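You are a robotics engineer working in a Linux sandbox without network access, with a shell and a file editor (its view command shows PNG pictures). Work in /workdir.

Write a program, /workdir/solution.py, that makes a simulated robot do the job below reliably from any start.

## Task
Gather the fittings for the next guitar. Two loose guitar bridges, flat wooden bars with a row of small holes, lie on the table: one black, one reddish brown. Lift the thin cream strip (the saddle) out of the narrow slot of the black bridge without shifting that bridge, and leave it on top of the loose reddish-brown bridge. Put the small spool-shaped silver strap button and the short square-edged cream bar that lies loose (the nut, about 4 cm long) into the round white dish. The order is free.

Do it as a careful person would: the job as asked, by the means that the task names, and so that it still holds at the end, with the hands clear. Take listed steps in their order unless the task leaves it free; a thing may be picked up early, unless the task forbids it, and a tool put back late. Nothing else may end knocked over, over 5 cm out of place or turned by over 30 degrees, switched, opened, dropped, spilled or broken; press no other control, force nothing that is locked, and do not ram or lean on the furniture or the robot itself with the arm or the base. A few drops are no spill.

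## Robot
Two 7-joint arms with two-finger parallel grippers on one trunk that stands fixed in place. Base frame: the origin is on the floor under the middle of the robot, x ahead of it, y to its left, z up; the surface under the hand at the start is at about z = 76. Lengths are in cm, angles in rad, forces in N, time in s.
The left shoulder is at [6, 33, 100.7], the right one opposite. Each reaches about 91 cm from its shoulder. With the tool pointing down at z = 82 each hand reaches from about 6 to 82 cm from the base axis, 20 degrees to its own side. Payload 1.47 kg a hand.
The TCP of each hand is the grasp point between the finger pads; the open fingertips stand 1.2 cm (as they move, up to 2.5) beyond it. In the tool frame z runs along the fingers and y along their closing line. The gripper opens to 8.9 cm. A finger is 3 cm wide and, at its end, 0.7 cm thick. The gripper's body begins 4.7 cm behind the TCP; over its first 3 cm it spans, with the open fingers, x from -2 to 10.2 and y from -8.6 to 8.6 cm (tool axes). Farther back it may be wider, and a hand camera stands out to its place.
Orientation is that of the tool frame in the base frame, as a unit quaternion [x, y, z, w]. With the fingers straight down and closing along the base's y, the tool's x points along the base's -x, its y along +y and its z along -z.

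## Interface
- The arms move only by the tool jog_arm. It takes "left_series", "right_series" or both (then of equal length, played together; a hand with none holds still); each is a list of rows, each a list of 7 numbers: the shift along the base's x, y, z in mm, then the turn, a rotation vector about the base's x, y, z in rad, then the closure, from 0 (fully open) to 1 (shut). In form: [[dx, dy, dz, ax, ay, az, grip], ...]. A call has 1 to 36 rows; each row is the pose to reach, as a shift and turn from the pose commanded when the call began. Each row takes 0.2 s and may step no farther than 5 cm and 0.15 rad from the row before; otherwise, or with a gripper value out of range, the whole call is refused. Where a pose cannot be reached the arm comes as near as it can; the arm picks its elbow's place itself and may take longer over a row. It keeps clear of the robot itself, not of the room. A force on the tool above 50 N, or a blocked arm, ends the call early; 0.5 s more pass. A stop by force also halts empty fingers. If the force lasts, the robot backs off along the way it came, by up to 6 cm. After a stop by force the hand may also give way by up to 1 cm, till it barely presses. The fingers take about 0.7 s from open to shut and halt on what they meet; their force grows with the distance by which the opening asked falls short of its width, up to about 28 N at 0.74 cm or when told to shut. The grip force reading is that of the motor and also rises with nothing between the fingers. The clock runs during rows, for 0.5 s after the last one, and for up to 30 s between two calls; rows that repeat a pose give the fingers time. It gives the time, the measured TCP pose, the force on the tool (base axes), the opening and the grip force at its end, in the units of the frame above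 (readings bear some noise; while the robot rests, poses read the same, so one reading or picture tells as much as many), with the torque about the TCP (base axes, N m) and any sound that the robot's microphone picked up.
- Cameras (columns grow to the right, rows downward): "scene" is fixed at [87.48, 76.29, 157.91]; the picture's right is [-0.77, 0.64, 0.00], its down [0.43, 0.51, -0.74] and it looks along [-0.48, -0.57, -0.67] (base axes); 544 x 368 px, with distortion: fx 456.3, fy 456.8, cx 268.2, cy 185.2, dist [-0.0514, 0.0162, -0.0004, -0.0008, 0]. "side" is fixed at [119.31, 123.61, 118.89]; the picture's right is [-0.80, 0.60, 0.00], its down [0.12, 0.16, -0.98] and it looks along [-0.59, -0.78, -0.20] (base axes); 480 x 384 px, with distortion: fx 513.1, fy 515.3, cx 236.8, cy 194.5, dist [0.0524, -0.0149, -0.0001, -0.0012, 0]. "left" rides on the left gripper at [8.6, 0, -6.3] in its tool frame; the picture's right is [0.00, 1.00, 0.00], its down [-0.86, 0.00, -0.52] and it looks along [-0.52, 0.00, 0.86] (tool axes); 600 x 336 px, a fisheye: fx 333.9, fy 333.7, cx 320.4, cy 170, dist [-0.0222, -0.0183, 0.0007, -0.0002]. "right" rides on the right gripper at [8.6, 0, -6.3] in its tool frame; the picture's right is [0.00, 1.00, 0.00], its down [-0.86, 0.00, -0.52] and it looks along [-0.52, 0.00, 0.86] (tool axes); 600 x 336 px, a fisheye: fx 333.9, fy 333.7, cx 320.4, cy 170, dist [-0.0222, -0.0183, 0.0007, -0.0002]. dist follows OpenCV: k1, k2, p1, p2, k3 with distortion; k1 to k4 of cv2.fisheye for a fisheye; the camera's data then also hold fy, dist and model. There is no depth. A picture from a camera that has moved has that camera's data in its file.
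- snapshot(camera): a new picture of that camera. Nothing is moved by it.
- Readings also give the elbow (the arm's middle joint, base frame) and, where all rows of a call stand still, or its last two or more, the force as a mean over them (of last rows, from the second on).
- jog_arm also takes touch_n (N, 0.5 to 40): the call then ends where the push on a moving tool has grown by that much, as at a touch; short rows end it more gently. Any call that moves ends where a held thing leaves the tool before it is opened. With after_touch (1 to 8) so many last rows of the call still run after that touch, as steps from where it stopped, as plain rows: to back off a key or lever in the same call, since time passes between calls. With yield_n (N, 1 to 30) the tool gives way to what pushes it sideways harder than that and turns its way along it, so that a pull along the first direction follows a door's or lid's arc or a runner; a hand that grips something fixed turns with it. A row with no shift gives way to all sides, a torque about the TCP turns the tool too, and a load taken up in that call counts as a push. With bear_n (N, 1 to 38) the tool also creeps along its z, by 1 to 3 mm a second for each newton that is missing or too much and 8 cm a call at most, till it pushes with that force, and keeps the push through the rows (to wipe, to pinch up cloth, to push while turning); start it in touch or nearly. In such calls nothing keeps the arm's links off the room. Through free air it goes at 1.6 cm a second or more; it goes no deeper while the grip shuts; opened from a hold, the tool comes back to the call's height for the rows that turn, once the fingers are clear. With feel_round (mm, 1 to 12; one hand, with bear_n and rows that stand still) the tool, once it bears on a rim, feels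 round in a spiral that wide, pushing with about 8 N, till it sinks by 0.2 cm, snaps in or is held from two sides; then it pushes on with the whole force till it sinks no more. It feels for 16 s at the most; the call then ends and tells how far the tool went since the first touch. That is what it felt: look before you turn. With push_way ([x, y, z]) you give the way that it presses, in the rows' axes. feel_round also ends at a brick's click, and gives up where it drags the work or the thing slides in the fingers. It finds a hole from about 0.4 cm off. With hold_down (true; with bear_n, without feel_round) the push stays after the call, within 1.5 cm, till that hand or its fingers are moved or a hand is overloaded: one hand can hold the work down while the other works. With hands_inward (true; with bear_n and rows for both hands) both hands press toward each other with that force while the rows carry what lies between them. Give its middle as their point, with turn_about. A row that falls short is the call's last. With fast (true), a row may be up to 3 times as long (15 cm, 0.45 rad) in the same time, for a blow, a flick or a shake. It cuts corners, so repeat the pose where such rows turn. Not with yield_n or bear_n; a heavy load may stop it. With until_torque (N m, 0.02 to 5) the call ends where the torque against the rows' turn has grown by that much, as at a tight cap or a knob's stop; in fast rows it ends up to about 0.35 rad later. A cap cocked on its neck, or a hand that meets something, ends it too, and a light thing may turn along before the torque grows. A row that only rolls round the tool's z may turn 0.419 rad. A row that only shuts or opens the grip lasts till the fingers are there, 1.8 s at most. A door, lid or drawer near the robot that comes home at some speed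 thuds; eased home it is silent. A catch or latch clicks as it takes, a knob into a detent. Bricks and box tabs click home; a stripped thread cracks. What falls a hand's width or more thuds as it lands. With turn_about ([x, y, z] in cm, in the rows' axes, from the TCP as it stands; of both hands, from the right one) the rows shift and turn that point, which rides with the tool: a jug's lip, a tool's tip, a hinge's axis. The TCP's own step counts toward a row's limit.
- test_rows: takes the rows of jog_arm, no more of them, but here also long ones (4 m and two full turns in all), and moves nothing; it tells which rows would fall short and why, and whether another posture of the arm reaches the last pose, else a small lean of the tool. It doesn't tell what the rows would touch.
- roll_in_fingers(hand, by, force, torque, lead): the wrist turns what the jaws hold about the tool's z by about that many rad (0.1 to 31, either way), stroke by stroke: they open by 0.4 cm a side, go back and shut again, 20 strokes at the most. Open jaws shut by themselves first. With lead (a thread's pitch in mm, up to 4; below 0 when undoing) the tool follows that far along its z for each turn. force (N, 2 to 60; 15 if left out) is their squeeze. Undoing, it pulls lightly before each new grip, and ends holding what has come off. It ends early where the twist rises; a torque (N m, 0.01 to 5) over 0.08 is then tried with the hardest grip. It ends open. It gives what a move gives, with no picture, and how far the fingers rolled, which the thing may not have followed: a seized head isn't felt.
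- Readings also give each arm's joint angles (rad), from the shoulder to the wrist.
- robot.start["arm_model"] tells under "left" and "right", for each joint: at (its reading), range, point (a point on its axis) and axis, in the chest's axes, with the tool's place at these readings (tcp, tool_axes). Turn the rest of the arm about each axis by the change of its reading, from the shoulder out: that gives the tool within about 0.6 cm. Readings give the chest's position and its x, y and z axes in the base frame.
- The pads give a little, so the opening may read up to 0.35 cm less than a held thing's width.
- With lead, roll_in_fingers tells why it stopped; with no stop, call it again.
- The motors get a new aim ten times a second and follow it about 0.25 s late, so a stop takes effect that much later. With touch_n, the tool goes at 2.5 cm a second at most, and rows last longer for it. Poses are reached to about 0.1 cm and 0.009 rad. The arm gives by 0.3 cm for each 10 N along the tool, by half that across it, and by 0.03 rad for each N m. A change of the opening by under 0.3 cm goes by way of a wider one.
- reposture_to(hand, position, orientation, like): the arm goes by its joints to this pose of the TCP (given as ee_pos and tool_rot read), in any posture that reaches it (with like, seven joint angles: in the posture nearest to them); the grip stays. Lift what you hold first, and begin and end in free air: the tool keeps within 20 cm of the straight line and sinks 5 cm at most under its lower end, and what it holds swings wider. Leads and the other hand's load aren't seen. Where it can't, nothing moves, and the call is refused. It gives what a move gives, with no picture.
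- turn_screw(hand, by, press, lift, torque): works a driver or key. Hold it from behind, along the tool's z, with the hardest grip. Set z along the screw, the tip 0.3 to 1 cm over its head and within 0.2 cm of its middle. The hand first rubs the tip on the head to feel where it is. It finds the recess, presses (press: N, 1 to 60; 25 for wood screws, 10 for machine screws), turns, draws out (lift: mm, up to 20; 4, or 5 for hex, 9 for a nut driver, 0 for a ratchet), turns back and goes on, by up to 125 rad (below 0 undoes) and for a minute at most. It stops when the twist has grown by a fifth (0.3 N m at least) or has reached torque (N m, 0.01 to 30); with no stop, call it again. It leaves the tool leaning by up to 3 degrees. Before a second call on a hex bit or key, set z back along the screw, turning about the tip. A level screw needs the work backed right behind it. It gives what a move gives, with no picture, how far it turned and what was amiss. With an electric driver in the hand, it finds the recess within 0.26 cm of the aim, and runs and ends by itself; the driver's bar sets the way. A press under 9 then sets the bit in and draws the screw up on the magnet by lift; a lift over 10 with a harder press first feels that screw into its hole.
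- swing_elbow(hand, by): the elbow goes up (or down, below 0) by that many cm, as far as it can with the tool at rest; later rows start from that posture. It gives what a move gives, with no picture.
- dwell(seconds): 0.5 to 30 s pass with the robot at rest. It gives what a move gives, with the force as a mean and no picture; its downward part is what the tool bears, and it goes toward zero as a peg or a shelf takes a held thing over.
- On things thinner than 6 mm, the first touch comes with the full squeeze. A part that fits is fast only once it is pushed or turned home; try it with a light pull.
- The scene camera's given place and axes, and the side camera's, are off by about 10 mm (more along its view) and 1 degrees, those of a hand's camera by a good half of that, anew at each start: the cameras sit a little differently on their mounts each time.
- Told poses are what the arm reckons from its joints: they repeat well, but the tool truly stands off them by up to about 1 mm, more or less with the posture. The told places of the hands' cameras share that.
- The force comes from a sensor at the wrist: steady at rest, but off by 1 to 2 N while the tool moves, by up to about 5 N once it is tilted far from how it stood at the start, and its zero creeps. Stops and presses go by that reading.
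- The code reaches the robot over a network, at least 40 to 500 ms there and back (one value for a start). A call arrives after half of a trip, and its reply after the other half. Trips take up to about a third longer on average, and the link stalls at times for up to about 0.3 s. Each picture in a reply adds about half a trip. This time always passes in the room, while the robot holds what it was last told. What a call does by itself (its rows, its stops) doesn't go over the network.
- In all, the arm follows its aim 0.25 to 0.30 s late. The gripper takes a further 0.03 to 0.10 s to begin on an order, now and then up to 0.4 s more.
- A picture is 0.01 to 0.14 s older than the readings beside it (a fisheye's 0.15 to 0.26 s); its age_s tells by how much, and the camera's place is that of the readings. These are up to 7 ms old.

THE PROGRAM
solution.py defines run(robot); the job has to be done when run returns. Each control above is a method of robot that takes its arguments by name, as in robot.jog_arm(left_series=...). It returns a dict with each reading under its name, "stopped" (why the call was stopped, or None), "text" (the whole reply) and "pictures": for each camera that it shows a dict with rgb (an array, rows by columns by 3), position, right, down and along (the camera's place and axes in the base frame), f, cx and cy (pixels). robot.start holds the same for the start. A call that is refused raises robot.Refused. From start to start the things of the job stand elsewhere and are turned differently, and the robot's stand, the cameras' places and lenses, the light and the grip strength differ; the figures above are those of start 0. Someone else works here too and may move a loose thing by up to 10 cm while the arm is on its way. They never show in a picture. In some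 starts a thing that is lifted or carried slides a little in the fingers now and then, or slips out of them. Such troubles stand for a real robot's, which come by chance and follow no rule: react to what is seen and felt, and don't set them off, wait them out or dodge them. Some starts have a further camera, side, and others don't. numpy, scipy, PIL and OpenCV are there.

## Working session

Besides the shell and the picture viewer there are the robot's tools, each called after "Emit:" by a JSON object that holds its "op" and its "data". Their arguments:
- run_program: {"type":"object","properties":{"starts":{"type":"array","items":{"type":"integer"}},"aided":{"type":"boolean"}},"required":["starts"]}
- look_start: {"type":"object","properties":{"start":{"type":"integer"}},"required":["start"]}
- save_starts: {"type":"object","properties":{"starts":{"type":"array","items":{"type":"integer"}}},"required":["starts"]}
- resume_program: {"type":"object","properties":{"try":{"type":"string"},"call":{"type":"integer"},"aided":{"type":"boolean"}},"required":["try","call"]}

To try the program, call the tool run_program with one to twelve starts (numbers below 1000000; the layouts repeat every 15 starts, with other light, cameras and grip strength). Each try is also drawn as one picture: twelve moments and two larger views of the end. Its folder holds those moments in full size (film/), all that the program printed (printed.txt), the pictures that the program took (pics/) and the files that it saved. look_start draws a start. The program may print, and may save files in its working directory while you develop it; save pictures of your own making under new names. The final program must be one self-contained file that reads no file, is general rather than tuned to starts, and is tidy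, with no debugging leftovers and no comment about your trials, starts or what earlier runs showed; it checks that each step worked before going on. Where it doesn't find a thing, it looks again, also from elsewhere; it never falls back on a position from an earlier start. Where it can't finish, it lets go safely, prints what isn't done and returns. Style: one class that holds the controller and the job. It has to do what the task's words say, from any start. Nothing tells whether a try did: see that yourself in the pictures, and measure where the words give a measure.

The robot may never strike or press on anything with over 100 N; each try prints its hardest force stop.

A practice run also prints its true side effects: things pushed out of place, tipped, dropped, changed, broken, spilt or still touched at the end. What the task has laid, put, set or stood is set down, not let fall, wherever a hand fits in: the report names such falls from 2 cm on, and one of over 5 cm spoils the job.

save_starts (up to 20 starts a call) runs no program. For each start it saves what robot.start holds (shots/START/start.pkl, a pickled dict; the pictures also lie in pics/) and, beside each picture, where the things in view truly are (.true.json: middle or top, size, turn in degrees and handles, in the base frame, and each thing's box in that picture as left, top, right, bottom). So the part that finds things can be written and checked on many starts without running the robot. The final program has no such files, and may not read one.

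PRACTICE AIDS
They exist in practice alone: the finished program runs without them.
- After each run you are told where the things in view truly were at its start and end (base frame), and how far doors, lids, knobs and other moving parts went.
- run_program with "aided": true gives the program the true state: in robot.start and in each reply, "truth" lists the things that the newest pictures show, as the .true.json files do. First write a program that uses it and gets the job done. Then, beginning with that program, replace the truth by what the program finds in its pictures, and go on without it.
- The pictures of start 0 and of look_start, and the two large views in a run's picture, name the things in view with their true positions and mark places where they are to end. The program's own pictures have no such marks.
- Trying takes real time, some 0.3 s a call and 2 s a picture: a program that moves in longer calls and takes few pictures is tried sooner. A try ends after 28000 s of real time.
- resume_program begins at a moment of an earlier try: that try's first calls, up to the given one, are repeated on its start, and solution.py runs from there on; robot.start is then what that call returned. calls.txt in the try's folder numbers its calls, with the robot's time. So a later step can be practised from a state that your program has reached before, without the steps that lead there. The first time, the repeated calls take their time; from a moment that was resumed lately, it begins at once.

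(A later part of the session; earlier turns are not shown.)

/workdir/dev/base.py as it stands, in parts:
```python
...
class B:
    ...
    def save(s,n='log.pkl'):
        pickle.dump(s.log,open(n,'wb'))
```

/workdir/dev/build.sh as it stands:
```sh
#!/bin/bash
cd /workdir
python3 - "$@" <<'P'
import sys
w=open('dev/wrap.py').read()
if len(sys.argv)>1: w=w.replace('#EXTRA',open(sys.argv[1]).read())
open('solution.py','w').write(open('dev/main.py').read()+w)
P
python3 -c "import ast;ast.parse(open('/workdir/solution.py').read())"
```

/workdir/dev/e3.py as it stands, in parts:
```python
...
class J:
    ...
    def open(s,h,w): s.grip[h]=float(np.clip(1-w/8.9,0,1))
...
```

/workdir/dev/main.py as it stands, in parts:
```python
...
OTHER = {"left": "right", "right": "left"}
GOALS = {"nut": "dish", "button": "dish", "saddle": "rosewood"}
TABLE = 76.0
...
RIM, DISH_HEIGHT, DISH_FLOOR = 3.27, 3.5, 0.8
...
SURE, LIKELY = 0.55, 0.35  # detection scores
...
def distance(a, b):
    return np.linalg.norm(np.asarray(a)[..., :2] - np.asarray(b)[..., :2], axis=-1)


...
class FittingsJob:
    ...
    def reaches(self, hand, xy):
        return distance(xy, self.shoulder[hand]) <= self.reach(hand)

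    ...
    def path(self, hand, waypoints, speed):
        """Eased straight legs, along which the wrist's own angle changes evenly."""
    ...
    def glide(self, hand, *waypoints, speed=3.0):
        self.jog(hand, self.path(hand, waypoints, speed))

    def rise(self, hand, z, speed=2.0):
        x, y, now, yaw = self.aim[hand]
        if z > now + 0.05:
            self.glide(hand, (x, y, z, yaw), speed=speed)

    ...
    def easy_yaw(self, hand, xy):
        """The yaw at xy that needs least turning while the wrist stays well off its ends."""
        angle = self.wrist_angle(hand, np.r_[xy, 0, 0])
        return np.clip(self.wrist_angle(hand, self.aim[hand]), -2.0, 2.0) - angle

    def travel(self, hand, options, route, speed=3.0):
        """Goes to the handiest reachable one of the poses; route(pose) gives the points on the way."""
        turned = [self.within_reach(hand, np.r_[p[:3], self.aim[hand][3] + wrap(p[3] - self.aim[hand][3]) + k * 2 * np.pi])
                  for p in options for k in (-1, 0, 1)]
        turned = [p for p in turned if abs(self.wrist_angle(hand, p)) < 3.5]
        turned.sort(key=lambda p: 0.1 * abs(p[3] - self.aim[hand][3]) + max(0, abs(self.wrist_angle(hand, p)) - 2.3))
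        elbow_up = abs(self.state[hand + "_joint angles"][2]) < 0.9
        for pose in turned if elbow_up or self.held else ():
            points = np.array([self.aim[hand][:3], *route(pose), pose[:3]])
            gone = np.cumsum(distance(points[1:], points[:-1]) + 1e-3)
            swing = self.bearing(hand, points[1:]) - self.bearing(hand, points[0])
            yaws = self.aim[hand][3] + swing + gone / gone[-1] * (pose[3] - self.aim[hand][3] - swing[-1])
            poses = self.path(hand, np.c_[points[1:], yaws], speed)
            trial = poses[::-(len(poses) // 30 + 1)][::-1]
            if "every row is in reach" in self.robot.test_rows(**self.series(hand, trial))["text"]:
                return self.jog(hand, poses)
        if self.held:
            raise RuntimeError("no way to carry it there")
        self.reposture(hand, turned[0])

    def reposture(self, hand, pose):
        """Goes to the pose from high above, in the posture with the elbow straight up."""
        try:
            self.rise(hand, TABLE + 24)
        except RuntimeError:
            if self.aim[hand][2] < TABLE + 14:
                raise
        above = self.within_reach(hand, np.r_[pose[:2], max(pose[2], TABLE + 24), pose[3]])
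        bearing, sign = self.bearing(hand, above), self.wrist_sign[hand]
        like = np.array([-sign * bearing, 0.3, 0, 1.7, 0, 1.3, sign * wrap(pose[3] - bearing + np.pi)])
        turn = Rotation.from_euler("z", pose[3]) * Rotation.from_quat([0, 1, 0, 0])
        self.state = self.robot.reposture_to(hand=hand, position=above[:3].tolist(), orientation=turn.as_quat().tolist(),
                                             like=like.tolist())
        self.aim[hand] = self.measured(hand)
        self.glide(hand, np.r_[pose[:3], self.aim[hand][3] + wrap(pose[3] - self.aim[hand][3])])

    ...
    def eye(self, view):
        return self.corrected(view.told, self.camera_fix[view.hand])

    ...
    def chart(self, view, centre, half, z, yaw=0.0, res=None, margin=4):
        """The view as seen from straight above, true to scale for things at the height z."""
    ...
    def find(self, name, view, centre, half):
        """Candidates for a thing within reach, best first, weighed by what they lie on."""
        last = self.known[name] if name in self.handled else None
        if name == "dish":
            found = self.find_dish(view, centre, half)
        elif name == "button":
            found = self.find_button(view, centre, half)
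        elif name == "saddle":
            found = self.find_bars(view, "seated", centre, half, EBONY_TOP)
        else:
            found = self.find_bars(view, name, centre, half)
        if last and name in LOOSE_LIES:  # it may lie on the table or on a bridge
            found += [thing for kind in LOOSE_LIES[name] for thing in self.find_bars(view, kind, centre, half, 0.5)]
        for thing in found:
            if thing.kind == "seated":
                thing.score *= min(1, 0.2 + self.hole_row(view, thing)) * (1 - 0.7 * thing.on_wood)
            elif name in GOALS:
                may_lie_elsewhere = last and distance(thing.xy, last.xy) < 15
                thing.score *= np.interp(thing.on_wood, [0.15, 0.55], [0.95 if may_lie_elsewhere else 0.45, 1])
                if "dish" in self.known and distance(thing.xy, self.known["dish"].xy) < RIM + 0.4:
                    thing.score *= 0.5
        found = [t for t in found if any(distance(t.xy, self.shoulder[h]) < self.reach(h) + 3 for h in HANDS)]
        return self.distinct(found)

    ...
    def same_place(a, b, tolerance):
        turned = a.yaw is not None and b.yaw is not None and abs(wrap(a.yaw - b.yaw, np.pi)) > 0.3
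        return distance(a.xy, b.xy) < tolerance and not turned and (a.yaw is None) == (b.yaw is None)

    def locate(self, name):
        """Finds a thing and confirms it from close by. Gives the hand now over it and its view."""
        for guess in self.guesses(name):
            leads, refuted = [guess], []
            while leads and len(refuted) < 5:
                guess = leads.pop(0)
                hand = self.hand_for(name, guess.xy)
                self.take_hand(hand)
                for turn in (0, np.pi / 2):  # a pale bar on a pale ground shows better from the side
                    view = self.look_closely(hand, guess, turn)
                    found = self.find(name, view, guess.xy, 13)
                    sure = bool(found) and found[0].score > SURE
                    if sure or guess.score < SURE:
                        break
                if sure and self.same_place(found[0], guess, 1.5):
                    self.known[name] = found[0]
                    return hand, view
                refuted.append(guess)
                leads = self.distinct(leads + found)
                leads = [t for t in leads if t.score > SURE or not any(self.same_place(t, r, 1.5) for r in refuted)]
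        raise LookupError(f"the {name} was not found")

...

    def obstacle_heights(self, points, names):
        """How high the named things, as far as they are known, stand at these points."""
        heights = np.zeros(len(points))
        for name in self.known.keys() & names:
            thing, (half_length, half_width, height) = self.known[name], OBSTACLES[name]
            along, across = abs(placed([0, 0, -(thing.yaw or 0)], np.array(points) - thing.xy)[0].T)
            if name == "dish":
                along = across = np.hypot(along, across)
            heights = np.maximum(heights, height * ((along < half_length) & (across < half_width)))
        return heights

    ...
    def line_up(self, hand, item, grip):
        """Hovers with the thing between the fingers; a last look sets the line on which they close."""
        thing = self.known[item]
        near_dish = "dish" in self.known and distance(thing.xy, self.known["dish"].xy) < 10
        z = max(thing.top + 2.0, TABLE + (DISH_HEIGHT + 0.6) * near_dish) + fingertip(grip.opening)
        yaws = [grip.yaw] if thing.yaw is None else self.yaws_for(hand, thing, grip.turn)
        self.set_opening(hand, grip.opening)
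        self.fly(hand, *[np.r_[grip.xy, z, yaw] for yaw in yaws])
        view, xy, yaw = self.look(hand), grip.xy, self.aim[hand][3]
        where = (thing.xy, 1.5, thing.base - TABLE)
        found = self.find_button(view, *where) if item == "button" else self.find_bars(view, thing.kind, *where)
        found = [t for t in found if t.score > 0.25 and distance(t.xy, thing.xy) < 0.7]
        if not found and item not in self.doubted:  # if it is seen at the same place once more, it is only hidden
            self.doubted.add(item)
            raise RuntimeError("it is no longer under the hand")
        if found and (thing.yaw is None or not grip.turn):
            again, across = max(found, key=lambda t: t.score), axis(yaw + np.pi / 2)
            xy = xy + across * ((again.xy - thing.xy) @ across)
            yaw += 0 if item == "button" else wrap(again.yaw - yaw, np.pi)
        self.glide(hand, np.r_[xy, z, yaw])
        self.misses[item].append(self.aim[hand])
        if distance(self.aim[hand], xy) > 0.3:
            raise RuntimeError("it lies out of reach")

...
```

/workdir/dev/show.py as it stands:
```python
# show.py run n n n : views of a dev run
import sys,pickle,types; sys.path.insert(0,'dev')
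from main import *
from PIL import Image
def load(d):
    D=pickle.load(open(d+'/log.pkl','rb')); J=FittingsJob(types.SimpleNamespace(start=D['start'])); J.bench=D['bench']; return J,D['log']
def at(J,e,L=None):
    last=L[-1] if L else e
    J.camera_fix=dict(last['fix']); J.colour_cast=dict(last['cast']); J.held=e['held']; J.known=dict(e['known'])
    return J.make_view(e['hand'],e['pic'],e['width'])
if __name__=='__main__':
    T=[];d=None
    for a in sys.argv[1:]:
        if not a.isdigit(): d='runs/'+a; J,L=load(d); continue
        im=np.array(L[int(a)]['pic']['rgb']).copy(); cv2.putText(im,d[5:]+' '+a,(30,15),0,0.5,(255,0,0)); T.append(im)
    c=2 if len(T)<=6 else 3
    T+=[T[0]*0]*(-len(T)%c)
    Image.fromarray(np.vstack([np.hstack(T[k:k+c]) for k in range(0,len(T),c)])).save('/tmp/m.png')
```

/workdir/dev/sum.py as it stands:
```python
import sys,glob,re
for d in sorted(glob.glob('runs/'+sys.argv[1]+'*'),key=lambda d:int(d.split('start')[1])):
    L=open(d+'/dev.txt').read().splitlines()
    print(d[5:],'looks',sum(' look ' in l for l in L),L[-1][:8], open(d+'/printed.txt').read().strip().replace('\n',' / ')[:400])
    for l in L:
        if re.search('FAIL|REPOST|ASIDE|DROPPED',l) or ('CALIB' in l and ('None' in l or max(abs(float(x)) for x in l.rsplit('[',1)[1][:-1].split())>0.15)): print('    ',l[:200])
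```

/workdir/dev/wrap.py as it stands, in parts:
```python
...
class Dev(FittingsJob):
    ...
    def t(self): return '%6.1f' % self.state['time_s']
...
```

```bash
cd /workdir && awk '/DROPPED saddle/{p=1} p' runs/011_start38/dev.txt | grep -v "bars upright $\|bars flat $" | cut -c1-200 | head -90
```

```text
 235.7 DROPPED saddle [65.99  8.85 83.44 -0.71]
 242.6    TRUTH bone saddle [69.2, 15.3, 80.9] -34.0 -> [66.4, 9.5, 76.4] -39.0 90
 242.6 look 32 look_closely left [ 54.2  -16.14  90.55  -2.75] q [0.73 0.9  0.14 1.23] w 2.47
         find rosewood 32 rosewood 0.84 [ 56.63 -17.36] err(-0.14,-0.20,-0.1)
 244.5 look 33 look_closely left [ 56.78 -15.54  90.55  -2.67] q [0.72 1.02 0.12 1.26] w 2.47
         find rosewood 33 rosewood 0.84 [ 56.57 -17.39] err(-0.07,-0.20,0.3)
 244.5 ARRIVED saddle False
 248.7 look 34 look_closely left [65.99  8.85 90.5  -2.29] q [0.38 0.67 0.01 1.23] w 2.47
         find saddle 34 flat 0.88 [66.27  9.69] err(-0.22,+0.06,-0.4)
 255.7 look 35 look_closely left [68.59  7.78 86.8  -0.69] q [ 0.54  0.84 -0.26  2.73] w 2.47
         find saddle 35 flat 0.91 [66.32  9.55] err(-0.09,-0.01,-0.3) | flat 0.36 [72.13  2.78] err(+8.68,-1.62,34.7)
 259.2 look 36 line_up left [66.32  9.55 81.31 -0.69] q [ 0.53  0.79 -0.23  2.72] w 2.29
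         bars flat flat 0.92 [66.01  9.73] err(-0.45,-0.06,-0.3) | flat 0.17 [66.35  7.78] err(+1.04,-1.37,-26.3)
 265.6 touch pick [66.29  9.51 78.85 -0.69] off 0.34
         closed 0.88
 270.6 HELD saddle 0.88
 274.0 JOGFAIL RuntimeError('it slipped out of the fingers') ['deliver', 'place', 'carry', 'carry', 'travel'] [ 58.63 -15.46  82.92  -2.66] [60.33 -2.49 82.89 -1.69] [0.606, 0.756, -0.038, 1.351, 0.03
 278.5    TRUTH bone saddle [66.4, 9.5, 76.4] -39.0 -> [61.8, -1.8, 76.2] -101.0 90
 278.5 look 37 look_closely left [ 56.74 -15.59  90.55  -2.66] q [0.72 1.03 0.12 1.28] w 2.47
         find rosewood 37 rosewood 0.84 [ 57.21 -17.07] err(-0.78,-0.19,0.1)
 278.5 ARRIVED saddle False
 281.8 look 38 look_closely left [60.33 -2.49 90.5  -2.48] q [0.53 0.68 0.08 1.27] w 2.47
         find saddle 38 flat 0.83 [61.76 -1.33] err(-0.45,-0.13,0.1)
 286.6 look 39 look_closely left [61.2  -4.28 86.8  -1.76] q [ 0.62  0.79 -0.04  1.96] w 2.47
         find saddle 39 flat 0.82 [61.66 -1.36] err(-0.41,-0.23,-0.0)
 289.5 look 40 line_up left [61.66 -1.36 81.31 -1.76] q [ 0.59  0.8  -0.05  1.91] w 2.24
         bars flat flat 0.66 [61.63 -1.38] err(-0.38,-0.24,-0.3) | flat 0.24 [61.09  3.78] err(-5.34,-1.76,33.4)
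 294.8 touch pick [61.64 -1.36 78.63 -1.77] off 0.12
         closed 0.0
 298.3 PICKFAIL saddle RuntimeError('the fingers did not close on it') 2.29
 311.8    TRUTH bone saddle [61.8, -1.8, 76.2] -101.0 -> [62.6, -1.9, 76.1] -101.0 90
 311.8 look 41 look_closely right [ 58.55 -16.39  90.55  -2.67] q [ 0.18  0.33  0.13 -0.13] w 2.44
         find rosewood 41 rosewood 0.99 [ 56.75 -17.55] err(-0.15,+0.02,0.6)
 311.8 ARRIVED saddle False
 325.1 look 42 look_closely left [61.08 -4.3  86.8  -1.76] q [ 0.62  0.78 -0.04  1.96] w 2.47
         find saddle 42 flat 0.80 [62.4  -1.78] err(-0.08,-0.22,0.2)
 328.0 look 43 line_up left [61.83 -4.72 81.31 -1.76] q [ 0.62  0.88 -0.04  1.96] w 2.31
         bars flat flat 0.82 [62.36 -1.75] err(-0.10,-0.27,0.3) | flat 0.25 [61.99  1.72] err(-3.44,-1.29,27.2)
 333.6 touch pick [61.79 -4.71 78.52 -1.76] off 0.01
         closed 0.91
 338.7 HELD saddle 0.91
 338.7 SET ASIDE {'right', 'left'}
 347.7 touch set_down [51.16 -7.88 78.51 -1.85] off -0.01
 364.4    TRUTH bone saddle [62.6, -1.9, 76.1] -101.0 -> [51.9, -5.2, 76.1] -106.0 90
 364.4 look 44 look_closely right [ 58.08 -16.86  90.55  -2.66] q [ 0.18  0.31  0.14 -0.14] w 2.44
         find rosewood 44 rosewood 1.00 [ 56.66 -17.58] err(-0.06,+0.01,0.5)
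 364.4 ARRIVED saddle False
 377.9 look 45 look_closely left [51.16 -7.88 86.3  -1.85] q [ 0.76  0.57 -0.03  2.01] w 2.52
         find saddle 45 flat 0.92 [51.79 -5.02] err(-0.14,-0.15,-0.3)
 380.6 look 46 line_up left [51.79 -5.02 81.31 -1.85] q [ 0.72  0.59 -0.04  1.96] w 2.31
         bars flat flat 0.88 [51.83 -4.82] err(-0.35,-0.17,-0.3)
 386.0 touch pick [51.77 -5.02 78.5  -1.86] off -0.01
         closed 0.91
 391.2 HELD saddle 0.91
 391.2 SET ASIDE {'right', 'left'}
 399.1 touch set_down [52.   -5.   78.54 -1.85] off 0.02
 415.6 look 47 look_closely right [ 57.99 -16.89  90.55  -2.66] q [ 0.17  0.3   0.14 -0.15] w 2.44
         find rosewood 47 rosewood 1.00 [ 56.66 -17.61] err(-0.05,+0.03,0.5)
 415.6 ARRIVED saddle False
 429.1 look 48 look_closely left [51.17 -7.88 86.3  -1.85] q [ 0.76  0.57 -0.02  2.02] w 2.52
         find saddle 48 flat 0.93 [51.8  -4.94] err(-0.13,-0.14,-0.4)
 431.6 look 49 line_up left [51.8  -4.94 81.31 -1.86] q [ 0.72  0.59 -0.03  1.97] w 2.24
         bars flat flat 0.86 [51.87 -4.66] err(-0.41,-0.15,-0.4)
 437.2 touch pick [51.79 -4.94 78.51 -1.86] off -0.0
         closed 0.88
 442.4 HELD saddle 0.88
 442.4 SET ASIDE {'right', 'left'}
 450.5 touch set_down [52.   -5.   78.55 -1.86] off 0.03
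 466.9 look 50 look_closely right [ 57.99 -16.91  90.55  -2.66] q [ 0.17  0.31  0.14 -0.15] w 2.44
         find rosewood 50 rosewood 0.99 [ 56.68 -17.56] err(-0.09,-0.00,0.5)
 466.9 ARRIVED saddle False
 480.4 look 51 look_closely left [51.16 -7.88 86.3  -1.86] q [ 0.76  0.57 -0.02  2.02] w 2.47
         find saddle 51 flat 0.93 [51.75 -4.91] err(-0.15,-0.20,-0.1)
 483.0 look 52 line_up left [51.75 -4.91 81.31 -1.85] q [ 0.72  0.59 -0.03  1.97] w 2.29
         bars flat flat 0.87 [51.78 -4.67] err(-0.38,-0.24,-0.2)
 488.6 touch pick [51.71 -4.9  78.51 -1.85] off -0.0
         closed 0.91
 493.8 HELD saddle 0.91
 493.8 SET ASIDE {'right', 'left'}
 501.9 touch set_down [52.   -5.   78.53 -1.85] off 0.01
 518.4 look 53 look_closely right [ 58.01 -16.87  90.55  -2.66] q [ 0.17  0.31  0.14 -0.16] w 2.44
         find rosewood 53 rosewood 0.99 [ 56.76 -17.53] err(-0.18,+0.01,0.5)
 518.4 ARRIVED saddle False
 531.9 look 54 look_closely left [51.17 -7.88 86.3  -1.85] q [ 0.76  0.57 -0.02  2.02] w 2.52
         find saddle 54 flat 0.92 [51.82 -4.94] err(-0.10,-0.22,-0.3)
 534.5 look 55 line_up left [51.82 -4.94 81.31 -1.86] q [ 0.72  0.59 -0.03  1.97] w 2.31
         bars flat flat 0.84 [51.83 -4.67] err(-0.37,-0.28,-0.2)
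 539.8 touch pick [51.76 -4.93 78.54 -1.85] off 0.03
         closed 0.88
 545.3 HELD saddle 0.88
```

```bash
cd /workdir && python3 dev/show.py 011_start32 31 33 35 36 011_start34 30 36; awk '$1+0>250 {p=1} p' runs/011_start32/dev.txt | cut -c1-180 | head -30
```

```text
 251.6    TRUTH bone saddle [61.2, 6.9, 76.2] -45.0 -> [62.3, 7.9, 76.1] -51.0 90
 251.6 look 34 look_closely left [41.2   8.04 90.55 -3.38] q [ 0.7  -0.05 -0.08  0.38] w 2.48
         find rosewood 34 rosewood 1.00 [39.61  8.47] err(-0.31,-0.04,0.2)
         bars upright upright 0.25 [33.05 11.98] err(-21.58,-20.16,39.3) | upright 0.18 [36.24 11.57] err(-19.25,-17.94,52.8)
         bars flat 
 251.6 ARRIVED saddle False
 259.6 look 35 look_closely left [63.27  4.64 86.8  -0.78] q [ 0.71  0.71 -0.36  2.67] w 2.48
         find saddle 35 upright 0.38 [72.    4.53] err(+8.72,+5.42,-26.5)
 274.4 look 36 look_closely left [63.27  8.88 86.8  -5.5 ] q [ 0.09  0.65  0.41 -1.79] w 2.48
         find saddle 36 flat 0.37 [61.85  8.2 ] err(-0.51,-0.16,1.2)
 288.5 look 37 look_closely left [63.79  5.9  86.8  -0.87] q [ 0.68  0.69 -0.33  2.57] w 2.48
         find saddle 37 flat 0.36 [72.95  4.39] err(+9.43,+6.06,-25.2)
 292.9 look 38 look_closely left [70.33  3.03 86.8  -1.33] q [ 0.52  1.09 -0.23  2.19] w 2.48
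         find saddle 38 flat 0.45 [61.63  8.93] err(-1.22,+0.12,3.3) | flat 0.36 [63.23  7.16] err(+1.16,+0.26,-0.7)
 296.2 look 39 look_closely left [65.09  4.81 86.8  -0.9 ] q [ 0.66  0.76 -0.32  2.56] w 2.48
         find saddle 39 
 301.3 look 40 survey left [ 62.   18.  100.   -0.6] q [ 0.62  0.39 -0.45  2.69] w 2.48
 305.2 look 41 survey left [64.  16.  99.  -1.6] q [ 0.49  0.48 -0.28  1.75] w 2.48
 309.1 look 42 survey left [ 58.    6.  101.   -2.7] q [ 0.54  0.38 -0.07  0.9 ] w 2.48
 313.9 look 43 survey left [48.  -2.  98.  -1.7] q [ 0.78  0.25 -0.1   2.11] w 2.48
         find saddle 40 flat 0.41 [73.17  4.87] err(+9.19,+6.55,-17.8) | upright 0.37 [61.38  7.84] err(-0.54,-0.75,-11.1)
         find saddle 41 
         find saddle 42 flat 0.50 [62.23  8.24] err(-0.31,+0.16,1.0)
         find saddle 43 
 326.0 look 44 look_closely left [64.15  5.94 86.8  -0.87] q [ 0.65  0.7  -0.3   2.58] w 2.48
         find saddle 44 flat 0.39 [72.8   4.47] err(+9.27,+6.00,-26.1)
 330.5 look 45 look_closely left [70.33  3.01 86.8  -1.35] q [ 0.51  1.07 -0.2   2.18] w 2.48
         find saddle 45 flat 0.49 [61.82  9.05] err(-1.20,+0.35,0.7)
 332.9 look 46 look_closely left [70.65  3.71 86.8  -1.2 ] q [ 0.51  1.07 -0.22  2.3 ] w 2.48
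         find saddle 46 
```

View /tmp/m.png

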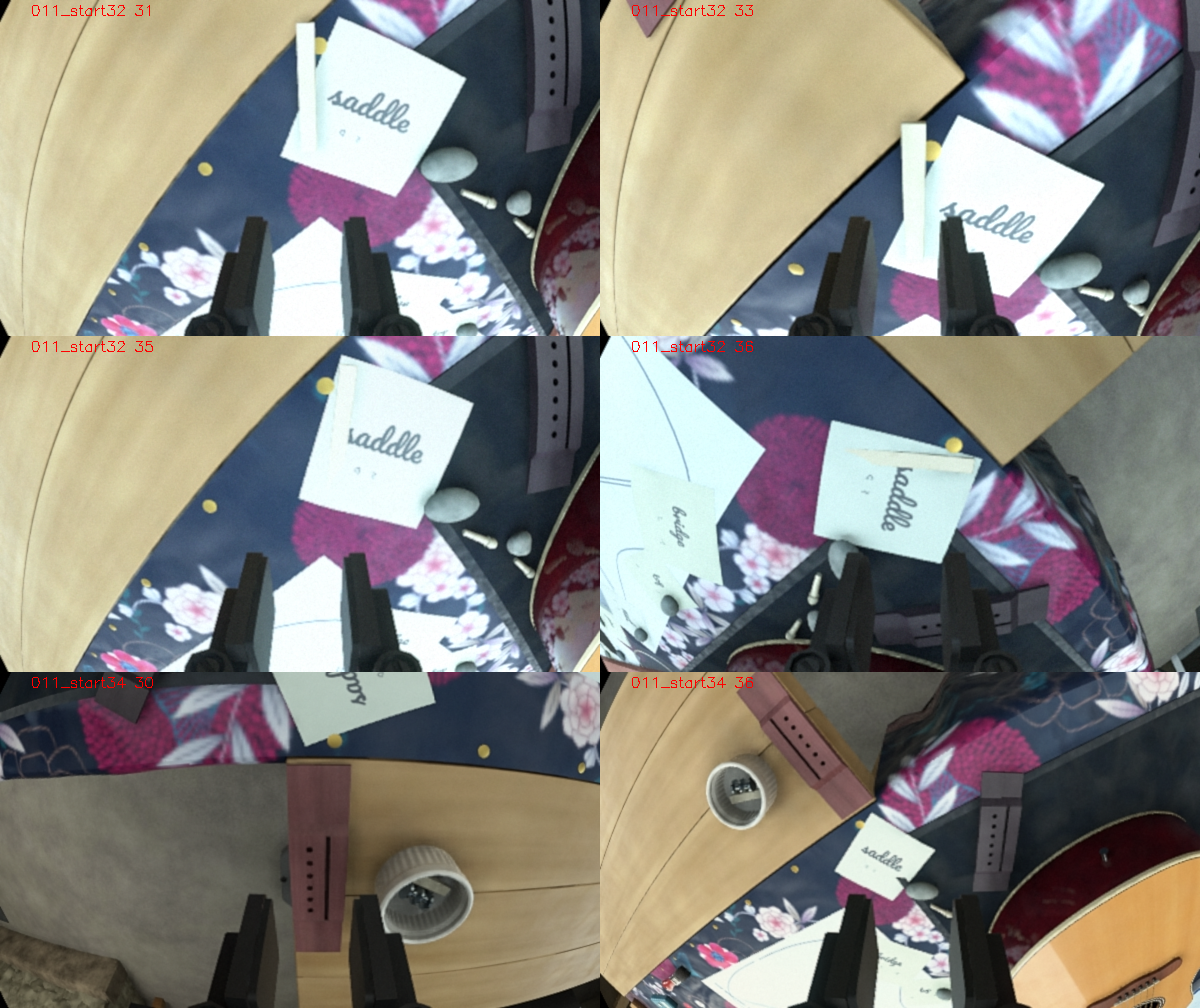

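```bash
cd /workdir && python3 - <<'P'
s=open('dev/main.py').read()
def rep(a,b):
    global s
    assert s.count(a)==1,(s.count(a),a)
    s=s.replace(a,b)
rep('''        if self.held:
            return self.held.hand
        usual = "left" if name in ("saddle", "rosewood") else "right"
        return usual if xy is None or self.reaches(usual, xy) or not self.reaches(OTHER[usual], xy) else OTHER[usual]
''','''        """The hand that reaches the thing and, if one does, also the place where it is to go."""
        if self.held:
            return self.held.hand
        usual = "left" if name in ("saddle", "rosewood") else "right"
        if xy is None:
            return usual
        goal = self.known[GOALS[name]].xy if GOALS.get(name) in self.known else xy
        return max((usual, OTHER[usual]), key=lambda hand: (self.reaches(hand, xy), self.reaches(hand, goal)))
''')
rep('''        try:
            self.rise(hand, TABLE + 24)
        except RuntimeError:
''','''        x, y, z, _ = self.aim[hand]
        try:
            self.glide(hand, (x, y, max(z, TABLE + 24), self.easy_yaw(hand, (x, y))), speed=2.0)
        except RuntimeError:
''')
rep('''if t.score > 0.25 and distance(t.xy, thing.xy) < 0.7]''','''if t.score > 0.25 and self.same_place(t, thing, 0.7)]''')
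open('dev/main.py','w').write(s)
P
cat dev/t17.py; python3 - <<'P'
import sys; sys.path.insert(0,'/workdir/dev')
import os; os.chdir('/workdir')
from show import *
np.set_printoptions(linewidth=200,suppress=True,precision=2)
T=[]
for d,n,w in (('011_start32',35,.3),('011_start32',36,.3),('011_start32',37,.3),('011_start32',31,.3),('011_start33',32,.9),('011_start33',34,.9),('010_start33',31,.9)):
    J,L=load('runs/'+d); e=L[n]; v=at(J,e); t=e['truth']['bone saddle']
    p=J.chart(v,t['centre'],(5,1.5),76+w,np.radians(t['yaw']),0.025)
    T.append(np.hstack([p.rgb,np.clip((p.rgb-200)*4.6,0,255)]))
Image.fromarray(np.vstack(T).astype(np.uint8)).save('/tmp/m.png')
P
```

```text
from show import *
import main,glob
main.BARS['leaning']=(7.2,0.55,0.45)
np.set_printoptions(precision=2,suppress=True,linewidth=200)
for d,ns in (('30',[43]),('31',[30]),('33',[30]),('36',[31,32,35,36,37]),('43',[38,39,42])):
    J,L=load('runs/009_start'+d)
    for n in ns:
        e=L[n]; v=at(J,e,L); t=e['truth']['bone saddle']; o=[]
        for k in ('flat','upright'):
            F=J.find_bars(v,k,t['centre'],13,0.5)
            g=[f for f in F if distance(f.xy,t['centre'])<1]; b=sorted([f for f in F if distance(f.xy,t['centre'])>1.5],key=lambda f:-f.score)
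            o.append('%s %.2f/%.2f %s'%(k,max([f.score for f in g],default=0),b[0].score if b else 0,b[0].xy if b else ''))
        p=J.chart(v,t['centre'],5,t['centre'][2]+0.2)
        tone=np.nanmedian(J.sample(p,p.tone,placed(np.r_[t['centre'][:2],np.radians(t['yaw'])],[(x,0) for x in np.linspace(-3,3,13)]))[0],0)
        side=np.nanmedian(J.sample(p,p.tone,placed(np.r_[t['centre'][:2],np.radians(t['yaw'])],[(x,0.8) for x in np.linspace(-3,3,13)]))[0],0)
        print(d,n,*o,tone,side)
```

View /tmp/m.png

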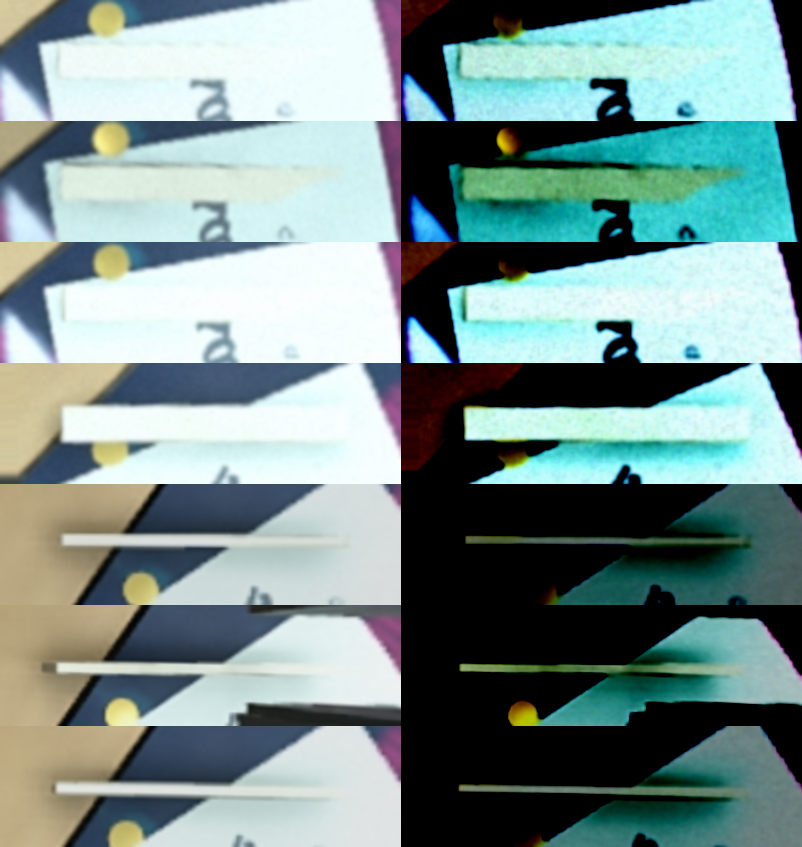

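```bash
cd /workdir && python3 - <<'P'
s=open('dev/main.py').read()
def rep(a,b):
    global s
    assert s.count(a)==1,(s.count(a),a)
    s=s.replace(a,b)
rep('''                if "dish" in self.known and distance(thing.xy, self.known["dish"].xy) < RIM + 0.4:
                    thing.score *= 0.5
''','''                sight = np.linspace(np.r_[thing.xy, thing.top], self.eye(view)[0], 30)
                if self.obstacle_heights(sight[sight[:, 2] < TABLE + DISH_HEIGHT, :2], ["dish"], margin=-0.2).any():
                    thing.score *= 0.5
''')
rep('''    def obstacle_heights(self, points, names):''','''    def obstacle_heights(self, points, names):''')
s=s.replace('''self.obstacle_heights(sight[sight[:, 2] < TABLE + DISH_HEIGHT, :2], ["dish"], margin=-0.2).any():''',
 '''"dish" in self.known and distance(sight[sight[:, 2] < TABLE + DISH_HEIGHT], self.known["dish"].xy).min() < RIM + 0.3:''')
rep('''                    sure = bool(found) and found[0].score > SURE
                    if sure or guess.score < SURE:
                        break
                if sure and self.same_place(found[0], guess, 1.5):
                    self.known[name] = found[0]
                    return hand, view
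''','''                    agrees = found and self.same_place(found[0], guess, 1.8)
                    if agrees and max(found[0].score, guess.score * (name in self.handled)) > SURE:
                        self.known[name] = found[0]
                        return hand, view
                    if guess.score < SURE or (found and found[0].score > SURE):
                        break
''')
open('dev/main.py','w').write(s)
P
sed -n '/    def find(self/,/    def obstacle_heights/p' dev/main.py
```

```text
    def find(self, name, view, centre, half):
        """Candidates for a thing within reach, best first, weighed by what they lie on."""
        last = self.known[name] if name in self.handled else None
        if name == "dish":
            found = self.find_dish(view, centre, half)
        elif name == "button":
            found = self.find_button(view, centre, half)
        elif name == "saddle":
            found = self.find_bars(view, "seated", centre, half, EBONY_TOP)
        else:
            found = self.find_bars(view, name, centre, half)
        if last and name in LOOSE_LIES:  # it may lie on the table or on a bridge
            found += [thing for kind in LOOSE_LIES[name] for thing in self.find_bars(view, kind, centre, half, 0.5)]
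        for thing in found:
            if thing.kind == "seated":
                thing.score *= min(1, 0.2 + self.hole_row(view, thing)) * (1 - 0.7 * thing.on_wood)
            elif name in GOALS:
                may_lie_elsewhere = last and distance(thing.xy, last.xy) < 15
                thing.score *= np.interp(thing.on_wood, [0.15, 0.55], [0.95 if may_lie_elsewhere else 0.45, 1])
                sight = np.linspace(np.r_[thing.xy, thing.top], self.eye(view)[0], 30)
                if "dish" in self.known and distance(sight[sight[:, 2] < TABLE + DISH_HEIGHT], self.known["dish"].xy).min() < RIM + 0.3:
                    thing.score *= 0.5
        found = [t for t in found if any(distance(t.xy, self.shoulder[h]) < self.reach(h) + 3 for h in HANDS)]
        return self.distinct(found)

    @staticmethod
    def distinct(found):
        """The likely ones, best first, and only one for each place."""
        best = []
        for thing in sorted(found, key=lambda thing: -thing.score):
            if thing.score > LIKELY and all(distance(thing.xy, other.xy) > 2 for other in best):
                best.append(thing)
        return best

    def guesses(self, name):
        """Places to try for a thing: where it was last or where the first views show it, then fresh views."""
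        last = self.known.get(name)
        hand = self.hand_for(name, last and last.xy)
        self.take_hand(hand)
        yield from [last] if last else self.candidates(name, self.overview[hand])
        for hand in [hand] if self.held else [hand, OTHER[hand]]:
            for poses in (SURVEY, WIDER_SURVEY):
                self.take_hand(hand)
                yield from self.candidates(name, self.survey(hand, poses[hand]))

    def candidates(self, name, views):
        return self.distinct([thing for view in views for thing in self.find(name, view, self.eye(view)[0], 38)])[:3]

    def hand_for(self, name, xy):
        """The hand that reaches the thing and, if one does, also the place where it is to go."""
        if self.held:
            return self.held.hand
        usual = "left" if name in ("saddle", "rosewood") else "right"
        if xy is None:
            return usual
        goal = self.known[GOALS[name]].xy if GOALS.get(name) in self.known else xy
        return max((usual, OTHER[usual]), key=lambda hand: (self.reaches(hand, xy), self.reaches(hand, goal)))

    def yaws_for(self, hand, thing, turn):
        """Hand yaws over a thing. Beyond the bench, where tall things stand, the camera keeps to the near side."""
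        if thing.yaw is None:
            return [self.easy_yaw(hand, thing.xy)]
        yaws = [thing.yaw + turn, thing.yaw + turn + np.pi]
        return [yaw for yaw in yaws if np.cos(yaw) > -0.35] if self.beyond_bench(thing.xy) else yaws

    def look_closely(self, hand, thing, turn):
        """A view from above the thing, with the hand turned so much from its length."""
        ahead, above = {"rosewood": (-1.5, 14), "lost": (0, 14), "seated": (0, 10)}.get(thing.kind, (3, 10))
        if not self.held:
            self.set_opening(hand, LOOK_OPENING)
        self.fly(hand, *[np.r_[thing.xy + ahead * axis(yaw), thing.top + above, yaw]
                         for yaw in self.yaws_for(hand, thing, turn)])
        return self.look(hand)

    @staticmethod
    def same_place(a, b, tolerance):
        turned = a.yaw is not None and b.yaw is not None and abs(wrap(a.yaw - b.yaw, np.pi)) > 0.3
        return distance(a.xy, b.xy) < tolerance and not turned and (a.yaw is None) == (b.yaw is None)

    def locate(self, name):
        """Finds a thing and confirms it from close by. Gives the hand now over it and its view."""
        for guess in self.guesses(name):
            leads, refuted = [guess], []
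            while leads and len(refuted) < 5:
                guess = leads.pop(0)
                hand = self.hand_for(name, guess.xy)
                self.take_hand(hand)
                for turn in (0, np.pi / 2):  # a pale bar on a pale ground shows better from the side
                    view = self.look_closely(hand, guess, turn)
                    found = self.find(name, view, guess.xy, 13)
                    agrees = found and self.same_place(found[0], guess, 1.8)
                    if agrees and max(found[0].score, guess.score * (name in self.handled)) > SURE:
                        self.known[name] = found[0]
                        return hand, view
                    if guess.score < SURE or (found and found[0].score > SURE):
                        break
                refuted.append(guess)
                leads = self.distinct(leads + found)
                leads = [t for t in leads if t.score > SURE or not any(self.same_place(t, r, 1.5) for r in refuted)]
        raise LookupError(f"the {name} was not found")

    # ------------------------------------------------------------------ picking and placing

    def obstacle_heights(self, points, names):
```

```bash
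cd /workdir && cat > dev/x_relay.py <<'P'
class Dev(Dev):
    """pretends that the hands share only a band of the bench"""
    def reaches(self, hand, xy):
        y=np.asarray(xy)[...,1]
        return super().reaches(hand, xy) & ((y>-11) if hand=='left' else (y<-1))
    def free_spot(self, near, hands):
        b=self.bench
        if len(hands)>1:
            self.known.update({'wall%d%d'%(x,y):SimpleNamespace(xy=np.array([x,y]),yaw=None) for x in range(25,70,3) for y in (-17,5,11,-23,-29,-35)})
        try: return super().free_spot(near,hands)
        finally:
            for k in [k for k in self.known if k.startswith('wall')]: del self.known[k]
P
dev/build.sh dev/x_relay.py && echo ok
```

```text
ok
```

Emit:
{"op": "run_program", "data": {"starts": [38,46,49,51], "aided": true}}

```text
start 38: the program ran to its end; ended at 219 s after 141 calls; force stops 0; side effects: none; picture: runs/012_start38/film.png
truly, at the start (base frame, cm): bone saddle middle [69.2, 15.3, 77.1], turned -33.0 degrees; rosewood bridge middle [52.8, -16.6, 76.4], turned -159.0 degrees; strap button middle [45.4, -24.1, 76.7], turned -143.0 degrees; glue dish middle [53.0, -28.5, 77.7], turned -87.0 degrees; bone nut middle [50.1, -6.5, 76.3], turned 41.0 degrees; ebony bridge middle [68.9, 14.7, 76.7], turned -33.0 degrees; notebook cover middle [64.0, 57.9, 77.0], turned to -0.0 degrees (shut 0.0, open 170.0); black notebook middle [64.0, 57.9, 76.5], turned 8.0 degrees
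truly, at the end (base frame, cm): bone saddle middle [52.7, -16.6, 77.3], turned -159.0 degrees; rosewood bridge middle [52.8, -16.6, 76.4], turned -159.0 degrees; strap button middle [53.3, -28.1, 77.5], turned -163.0 degrees; glue dish middle [53.0, -28.5, 77.7], turned -87.0 degrees; bone nut middle [53.2, -29.3, 77.1], turned 17.0 degrees; ebony bridge middle [68.8, 14.7, 76.7], turned -33.0 degrees; notebook cover middle [64.0, 57.9, 77.0], turned to -0.0 degrees (shut 0.0, open 170.0); black notebook middle [64.0, 57.9, 76.5], turned 8.0 degrees; glue brush middle [63.5, -54.0, 76.8], turned 92.0 degrees; moisture meter key middle [66.6, -75.4, 78.2], slid to -0.0 (shut 0.0, open 0.2); moisture meter middle [67.1, -73.5, 77.1], turned 75.0 degrees; beeswax block middle [77.0, -69.0, 77.0], turned 60.0 degrees; felt buffing block middle [77.0, -79.0, 77.5], turned 20.0 degrees
truly, parts that move: notebook cover turns from 0 (shut) to 170 (open) degrees: -0 at the start, -0 to -0 on the way, -0 at the end; moisture meter key slides from 0 (shut) to 2 (open) mm: -0 at the start, -0 to -0 on the way, -0 at the end
All three fittings are in place.

start 46: the program ran to its end; ended at 277 s after 169 calls; force stops 0; side effects: none; picture: runs/012_start46/film.png
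truly, at the start (base frame, cm): bone saddle middle [69.2, 10.3, 77.1], turned -33.0 degrees; rosewood bridge middle [35.8, -19.1, 76.4], turned -112.0 degrees; strap button middle [38.4, -2.6, 76.7], turned 70.0 degrees; glue dish middle [46.1, -25.8, 77.7], turned 178.0 degrees; bone nut middle [32.1, -0.5, 76.3], turned 138.0 degrees; ebony bridge middle [68.9, 9.7, 76.7], turned -33.0 degrees; paper note middle [64.8, -1.7, 76.2], its own corners [[62.8, -7.1, 76.0], [69.9, -4.2, 76.1], [66.7, 3.6, 76.3], [59.6, 0.8, 76.0]], 100% lying open; pebble middle [70.1, -0.3, 76.9], turned 50.0 degrees; bridge pin middle [74.0, -0.3, 76.6], turned 25.0 degrees; pebble middle [76.8, 1.9, 76.9], turned 0.0 degrees
truly, at the end (base frame, cm): bone saddle middle [35.8, -19.1, 77.3], turned -112.0 degrees; rosewood bridge middle [35.8, -19.1, 76.4], turned -112.0 degrees; strap button middle [46.5, -25.5, 77.5], turned 127.0 degrees; glue dish middle [46.3, -25.7, 77.7], turned 179.0 degrees; bone nut middle [45.3, -26.5, 77.1], turned 126.0 degrees; ebony bridge middle [68.9, 9.7, 76.7], turned -33.0 degrees; glue brush middle [63.5, -59.0, 76.8], turned 92.0 degrees; notebook cover middle [64.0, 52.9, 77.0], turned to -0.0 degrees (shut 0.0, open 170.0); black notebook middle [64.0, 52.9, 76.5], turned 8.0 degrees; moisture meter key middle [66.6, -80.4, 78.2], slid to -0.0 (shut 0.0, open 0.2); moisture meter middle [67.1, -78.5, 77.1], turned 75.0 degrees; beeswax block middle [77.0, -74.0, 77.0], turned 60.0 degrees; felt buffing block middle [77.0, -84.0, 77.5], turned 20.0 degrees
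truly, parts that move: notebook cover turns from 0 (shut) to 170 (open) degrees: -0 at the start, -0 to -0 on the way, -0 at the end; moisture meter key slides from 0 (shut) to 2 (open) mm: -0 at the start, -0 to -0 on the way, -0 at the end
All three fittings are in place.

start 49: the program ran to its end; ended at 250 s after 165 calls; force stops 0; side effects: none; picture: runs/012_start49/film.png
truly, at the start (base frame, cm): bone saddle middle [74.2, 20.3, 77.1], turned -33.0 degrees; rosewood bridge middle [55.0, 9.9, 76.4], turned -180.0 degrees; strap button middle [61.4, -14.9, 76.7], turned -126.0 degrees; glue dish middle [54.4, 2.3, 77.7], turned -15.0 degrees; bone nut middle [46.7, -30.9, 76.3], turned 49.0 degrees; ebony bridge middle [73.9, 19.7, 76.7], turned -33.0 degrees; notebook cover middle [69.0, 62.9, 77.0], turned to -0.0 degrees (shut 0.0, open 170.0); black notebook middle [69.0, 62.9, 76.5], turned 8.0 degrees
truly, at the end (base frame, cm): bone saddle middle [55.4, 9.8, 77.3], turned -180.0 degrees; rosewood bridge middle [55.0, 9.9, 76.4], turned -180.0 degrees; strap button middle [54.1, 2.4, 77.5], turned -113.0 degrees; glue dish middle [54.4, 2.3, 77.7], turned -15.0 degrees; bone nut middle [55.2, 1.9, 77.1], turned 68.0 degrees; ebony bridge middle [73.8, 19.7, 76.7], turned -34.0 degrees; notebook cover middle [69.0, 62.9, 77.0], turned to -0.0 degrees (shut 0.0, open 170.0); black notebook middle [69.0, 62.9, 76.5], turned 8.0 degrees; moisture meter key middle [71.6, -70.4, 78.2], slid to -0.0 (shut 0.0, open 0.2); glue brush middle [68.5, -49.0, 76.8], turned 92.0 degrees; moisture meter middle [72.1, -68.5, 77.1], turned 75.0 degrees; beeswax block middle [82.0, -64.0, 77.0], turned 60.0 degrees; felt buffing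 block middle [82.0, -74.0, 77.5], turned 20.0 degrees
truly, parts that move: notebook cover turns from 0 (shut) to 170 (open) degrees: -0 at the start, -0 to -0 on the way, -0 at the end; moisture meter key slides from 0 (shut) to 2 (open) mm: -0 at the start, -0 to -0 on the way, -0 at the end
All three fittings are in place.

start 51: the program ran to its end; ended at 260 s after 147 calls; force stops 0; side effects: none; picture: runs/012_start51/film.png
truly, at the start (base frame, cm): bone saddle middle [74.2, 20.3, 77.1], turned -33.0 degrees; rosewood bridge middle [48.6, 5.7, 76.4], turned -80.0 degrees; strap button middle [41.5, 8.6, 76.7], turned 95.0 degrees; glue dish middle [57.8, -12.1, 77.7], turned -139.0 degrees; bone nut middle [40.0, -8.7, 76.3], turned -31.0 degrees; ebony bridge middle [73.9, 19.7, 76.7], turned -33.0 degrees; paper note middle [69.8, 8.3, 76.2], its own corners [[67.8, 2.9, 76.0], [74.9, 5.8, 76.1], [71.7, 13.6, 76.3], [64.6, 10.8, 76.0]], 100% lying open
truly, at the end (base frame, cm): bone saddle middle [48.6, 6.0, 77.3], turned -80.0 degrees; rosewood bridge middle [48.6, 5.7, 76.4], turned -80.0 degrees; strap button middle [58.0, -12.1, 77.5], turned 136.0 degrees; glue dish middle [57.7, -12.3, 77.7], turned -140.0 degrees; bone nut middle [57.1, -13.1, 77.1], turned -40.0 degrees; ebony bridge middle [73.9, 19.7, 76.7], turned -34.0 degrees; notebook cover middle [69.0, 62.9, 77.0], turned to -0.0 degrees (shut 0.0, open 170.0); black notebook middle [69.0, 62.9, 76.5], turned 8.0 degrees; moisture meter key middle [71.6, -70.4, 78.2], slid to -0.0 (shut 0.0, open 0.2); moisture meter middle [72.1, -68.5, 77.1], turned 75.0 degrees; glue brush middle [68.5, -49.0, 76.8], turned 92.0 degrees; beeswax block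 middle [82.0, -64.0, 77.0], turned 60.0 degrees; felt buffing block middle [82.0, -74.0, 77.5], turned 20.0 degrees
truly, parts that move: notebook cover turns from 0 (shut) to 170 (open) degrees: -0 at the start, -0 to -0 on the way, -0 at the end; moisture meter key slides from 0 (shut) to 2 (open) mm: -0 at the start, -0 to -0 on the way, -0 at the end
All three fittings are in place.
```

```bash
cd /workdir && python3 dev/sum.py 012; grep -h "REPOSTURE" -B3 -A2 runs/012_start46/dev.txt | cut -c1-200 | head -40
```

```text
012_start38 looks 29  218.8 E All three fittings are in place.
        9.7 REPOSTURE right [62.  -6.  99.  -1.5]
      106.1 REPOSTURE left [64.  16.  99.  -1.6]
      145.2 SET ASIDE {'right', 'left'}
012_start46 looks 32  276.8 E All three fittings are in place.
       12.0 REPOSTURE right [62.  -6.  99.  -1.5]
       84.6 SET ASIDE {'right', 'left'}
      184.1 REPOSTURE left [69.26 10.35 87.5   5.7 ]
      206.2 SET ASIDE {'right', 'left'}
012_start49 looks 32  250.1 E All three fittings are in place.
       30.8 REPOSTURE right [ 46.84 -30.82  81.11  -2.28]
       46.5 SET ASIDE {'left', 'right'}
      142.1 SET ASIDE {'left', 'right'}
      237.8 REPOSTURE left [51.38  2.43 89.5  -3.25]
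012_start51 looks 29  259.4 E All three fittings are in place.
       12.8 REPOSTURE right [62.  -6.  99.  -1.5]
       78.0 REPOSTURE left [ 62.    18.   100.     5.68]
      120.0 SET ASIDE {'right', 'left'}
   9.1 look 0 survey right [ 30. -12. 106.  -0.] q [ 1.39 -0.64 -0.49 -2.12] w 2.48
  12.0 look 1 survey right [ 56.  -10.  101.   -0.3] q [ 1.19  0.38 -0.93 -2.62] w 2.48
  12.0 REPOSTURE right [62.  -6.  99.  -1.5]
  17.0 look 2 survey right [62.  -6.  99.  -1.5] q [ 0.44  0.53  0.01 -1.19] w 2.48
  20.9 look 3 survey right [ 66.  -12.   96.   -2.7] q [ 0.45  0.61 -0.18 -0.16] w 2.48
--
         find saddle 5 seated 0.87 [69.26 10.35] err(+0.03,+0.07,-0.6)
         find saddle 6 
         find saddle 7 
 184.1 REPOSTURE left [69.26 10.35 87.5   5.7 ]
 193.9 look 21 look_closely left [69.26 10.35 87.5  -0.59] q [ 0.78  0.96 -0.8   2.62] w 2.52
         find saddle 21 seated 0.89 [69.31 10.26] err(+0.12,+0.03,-0.5)
```

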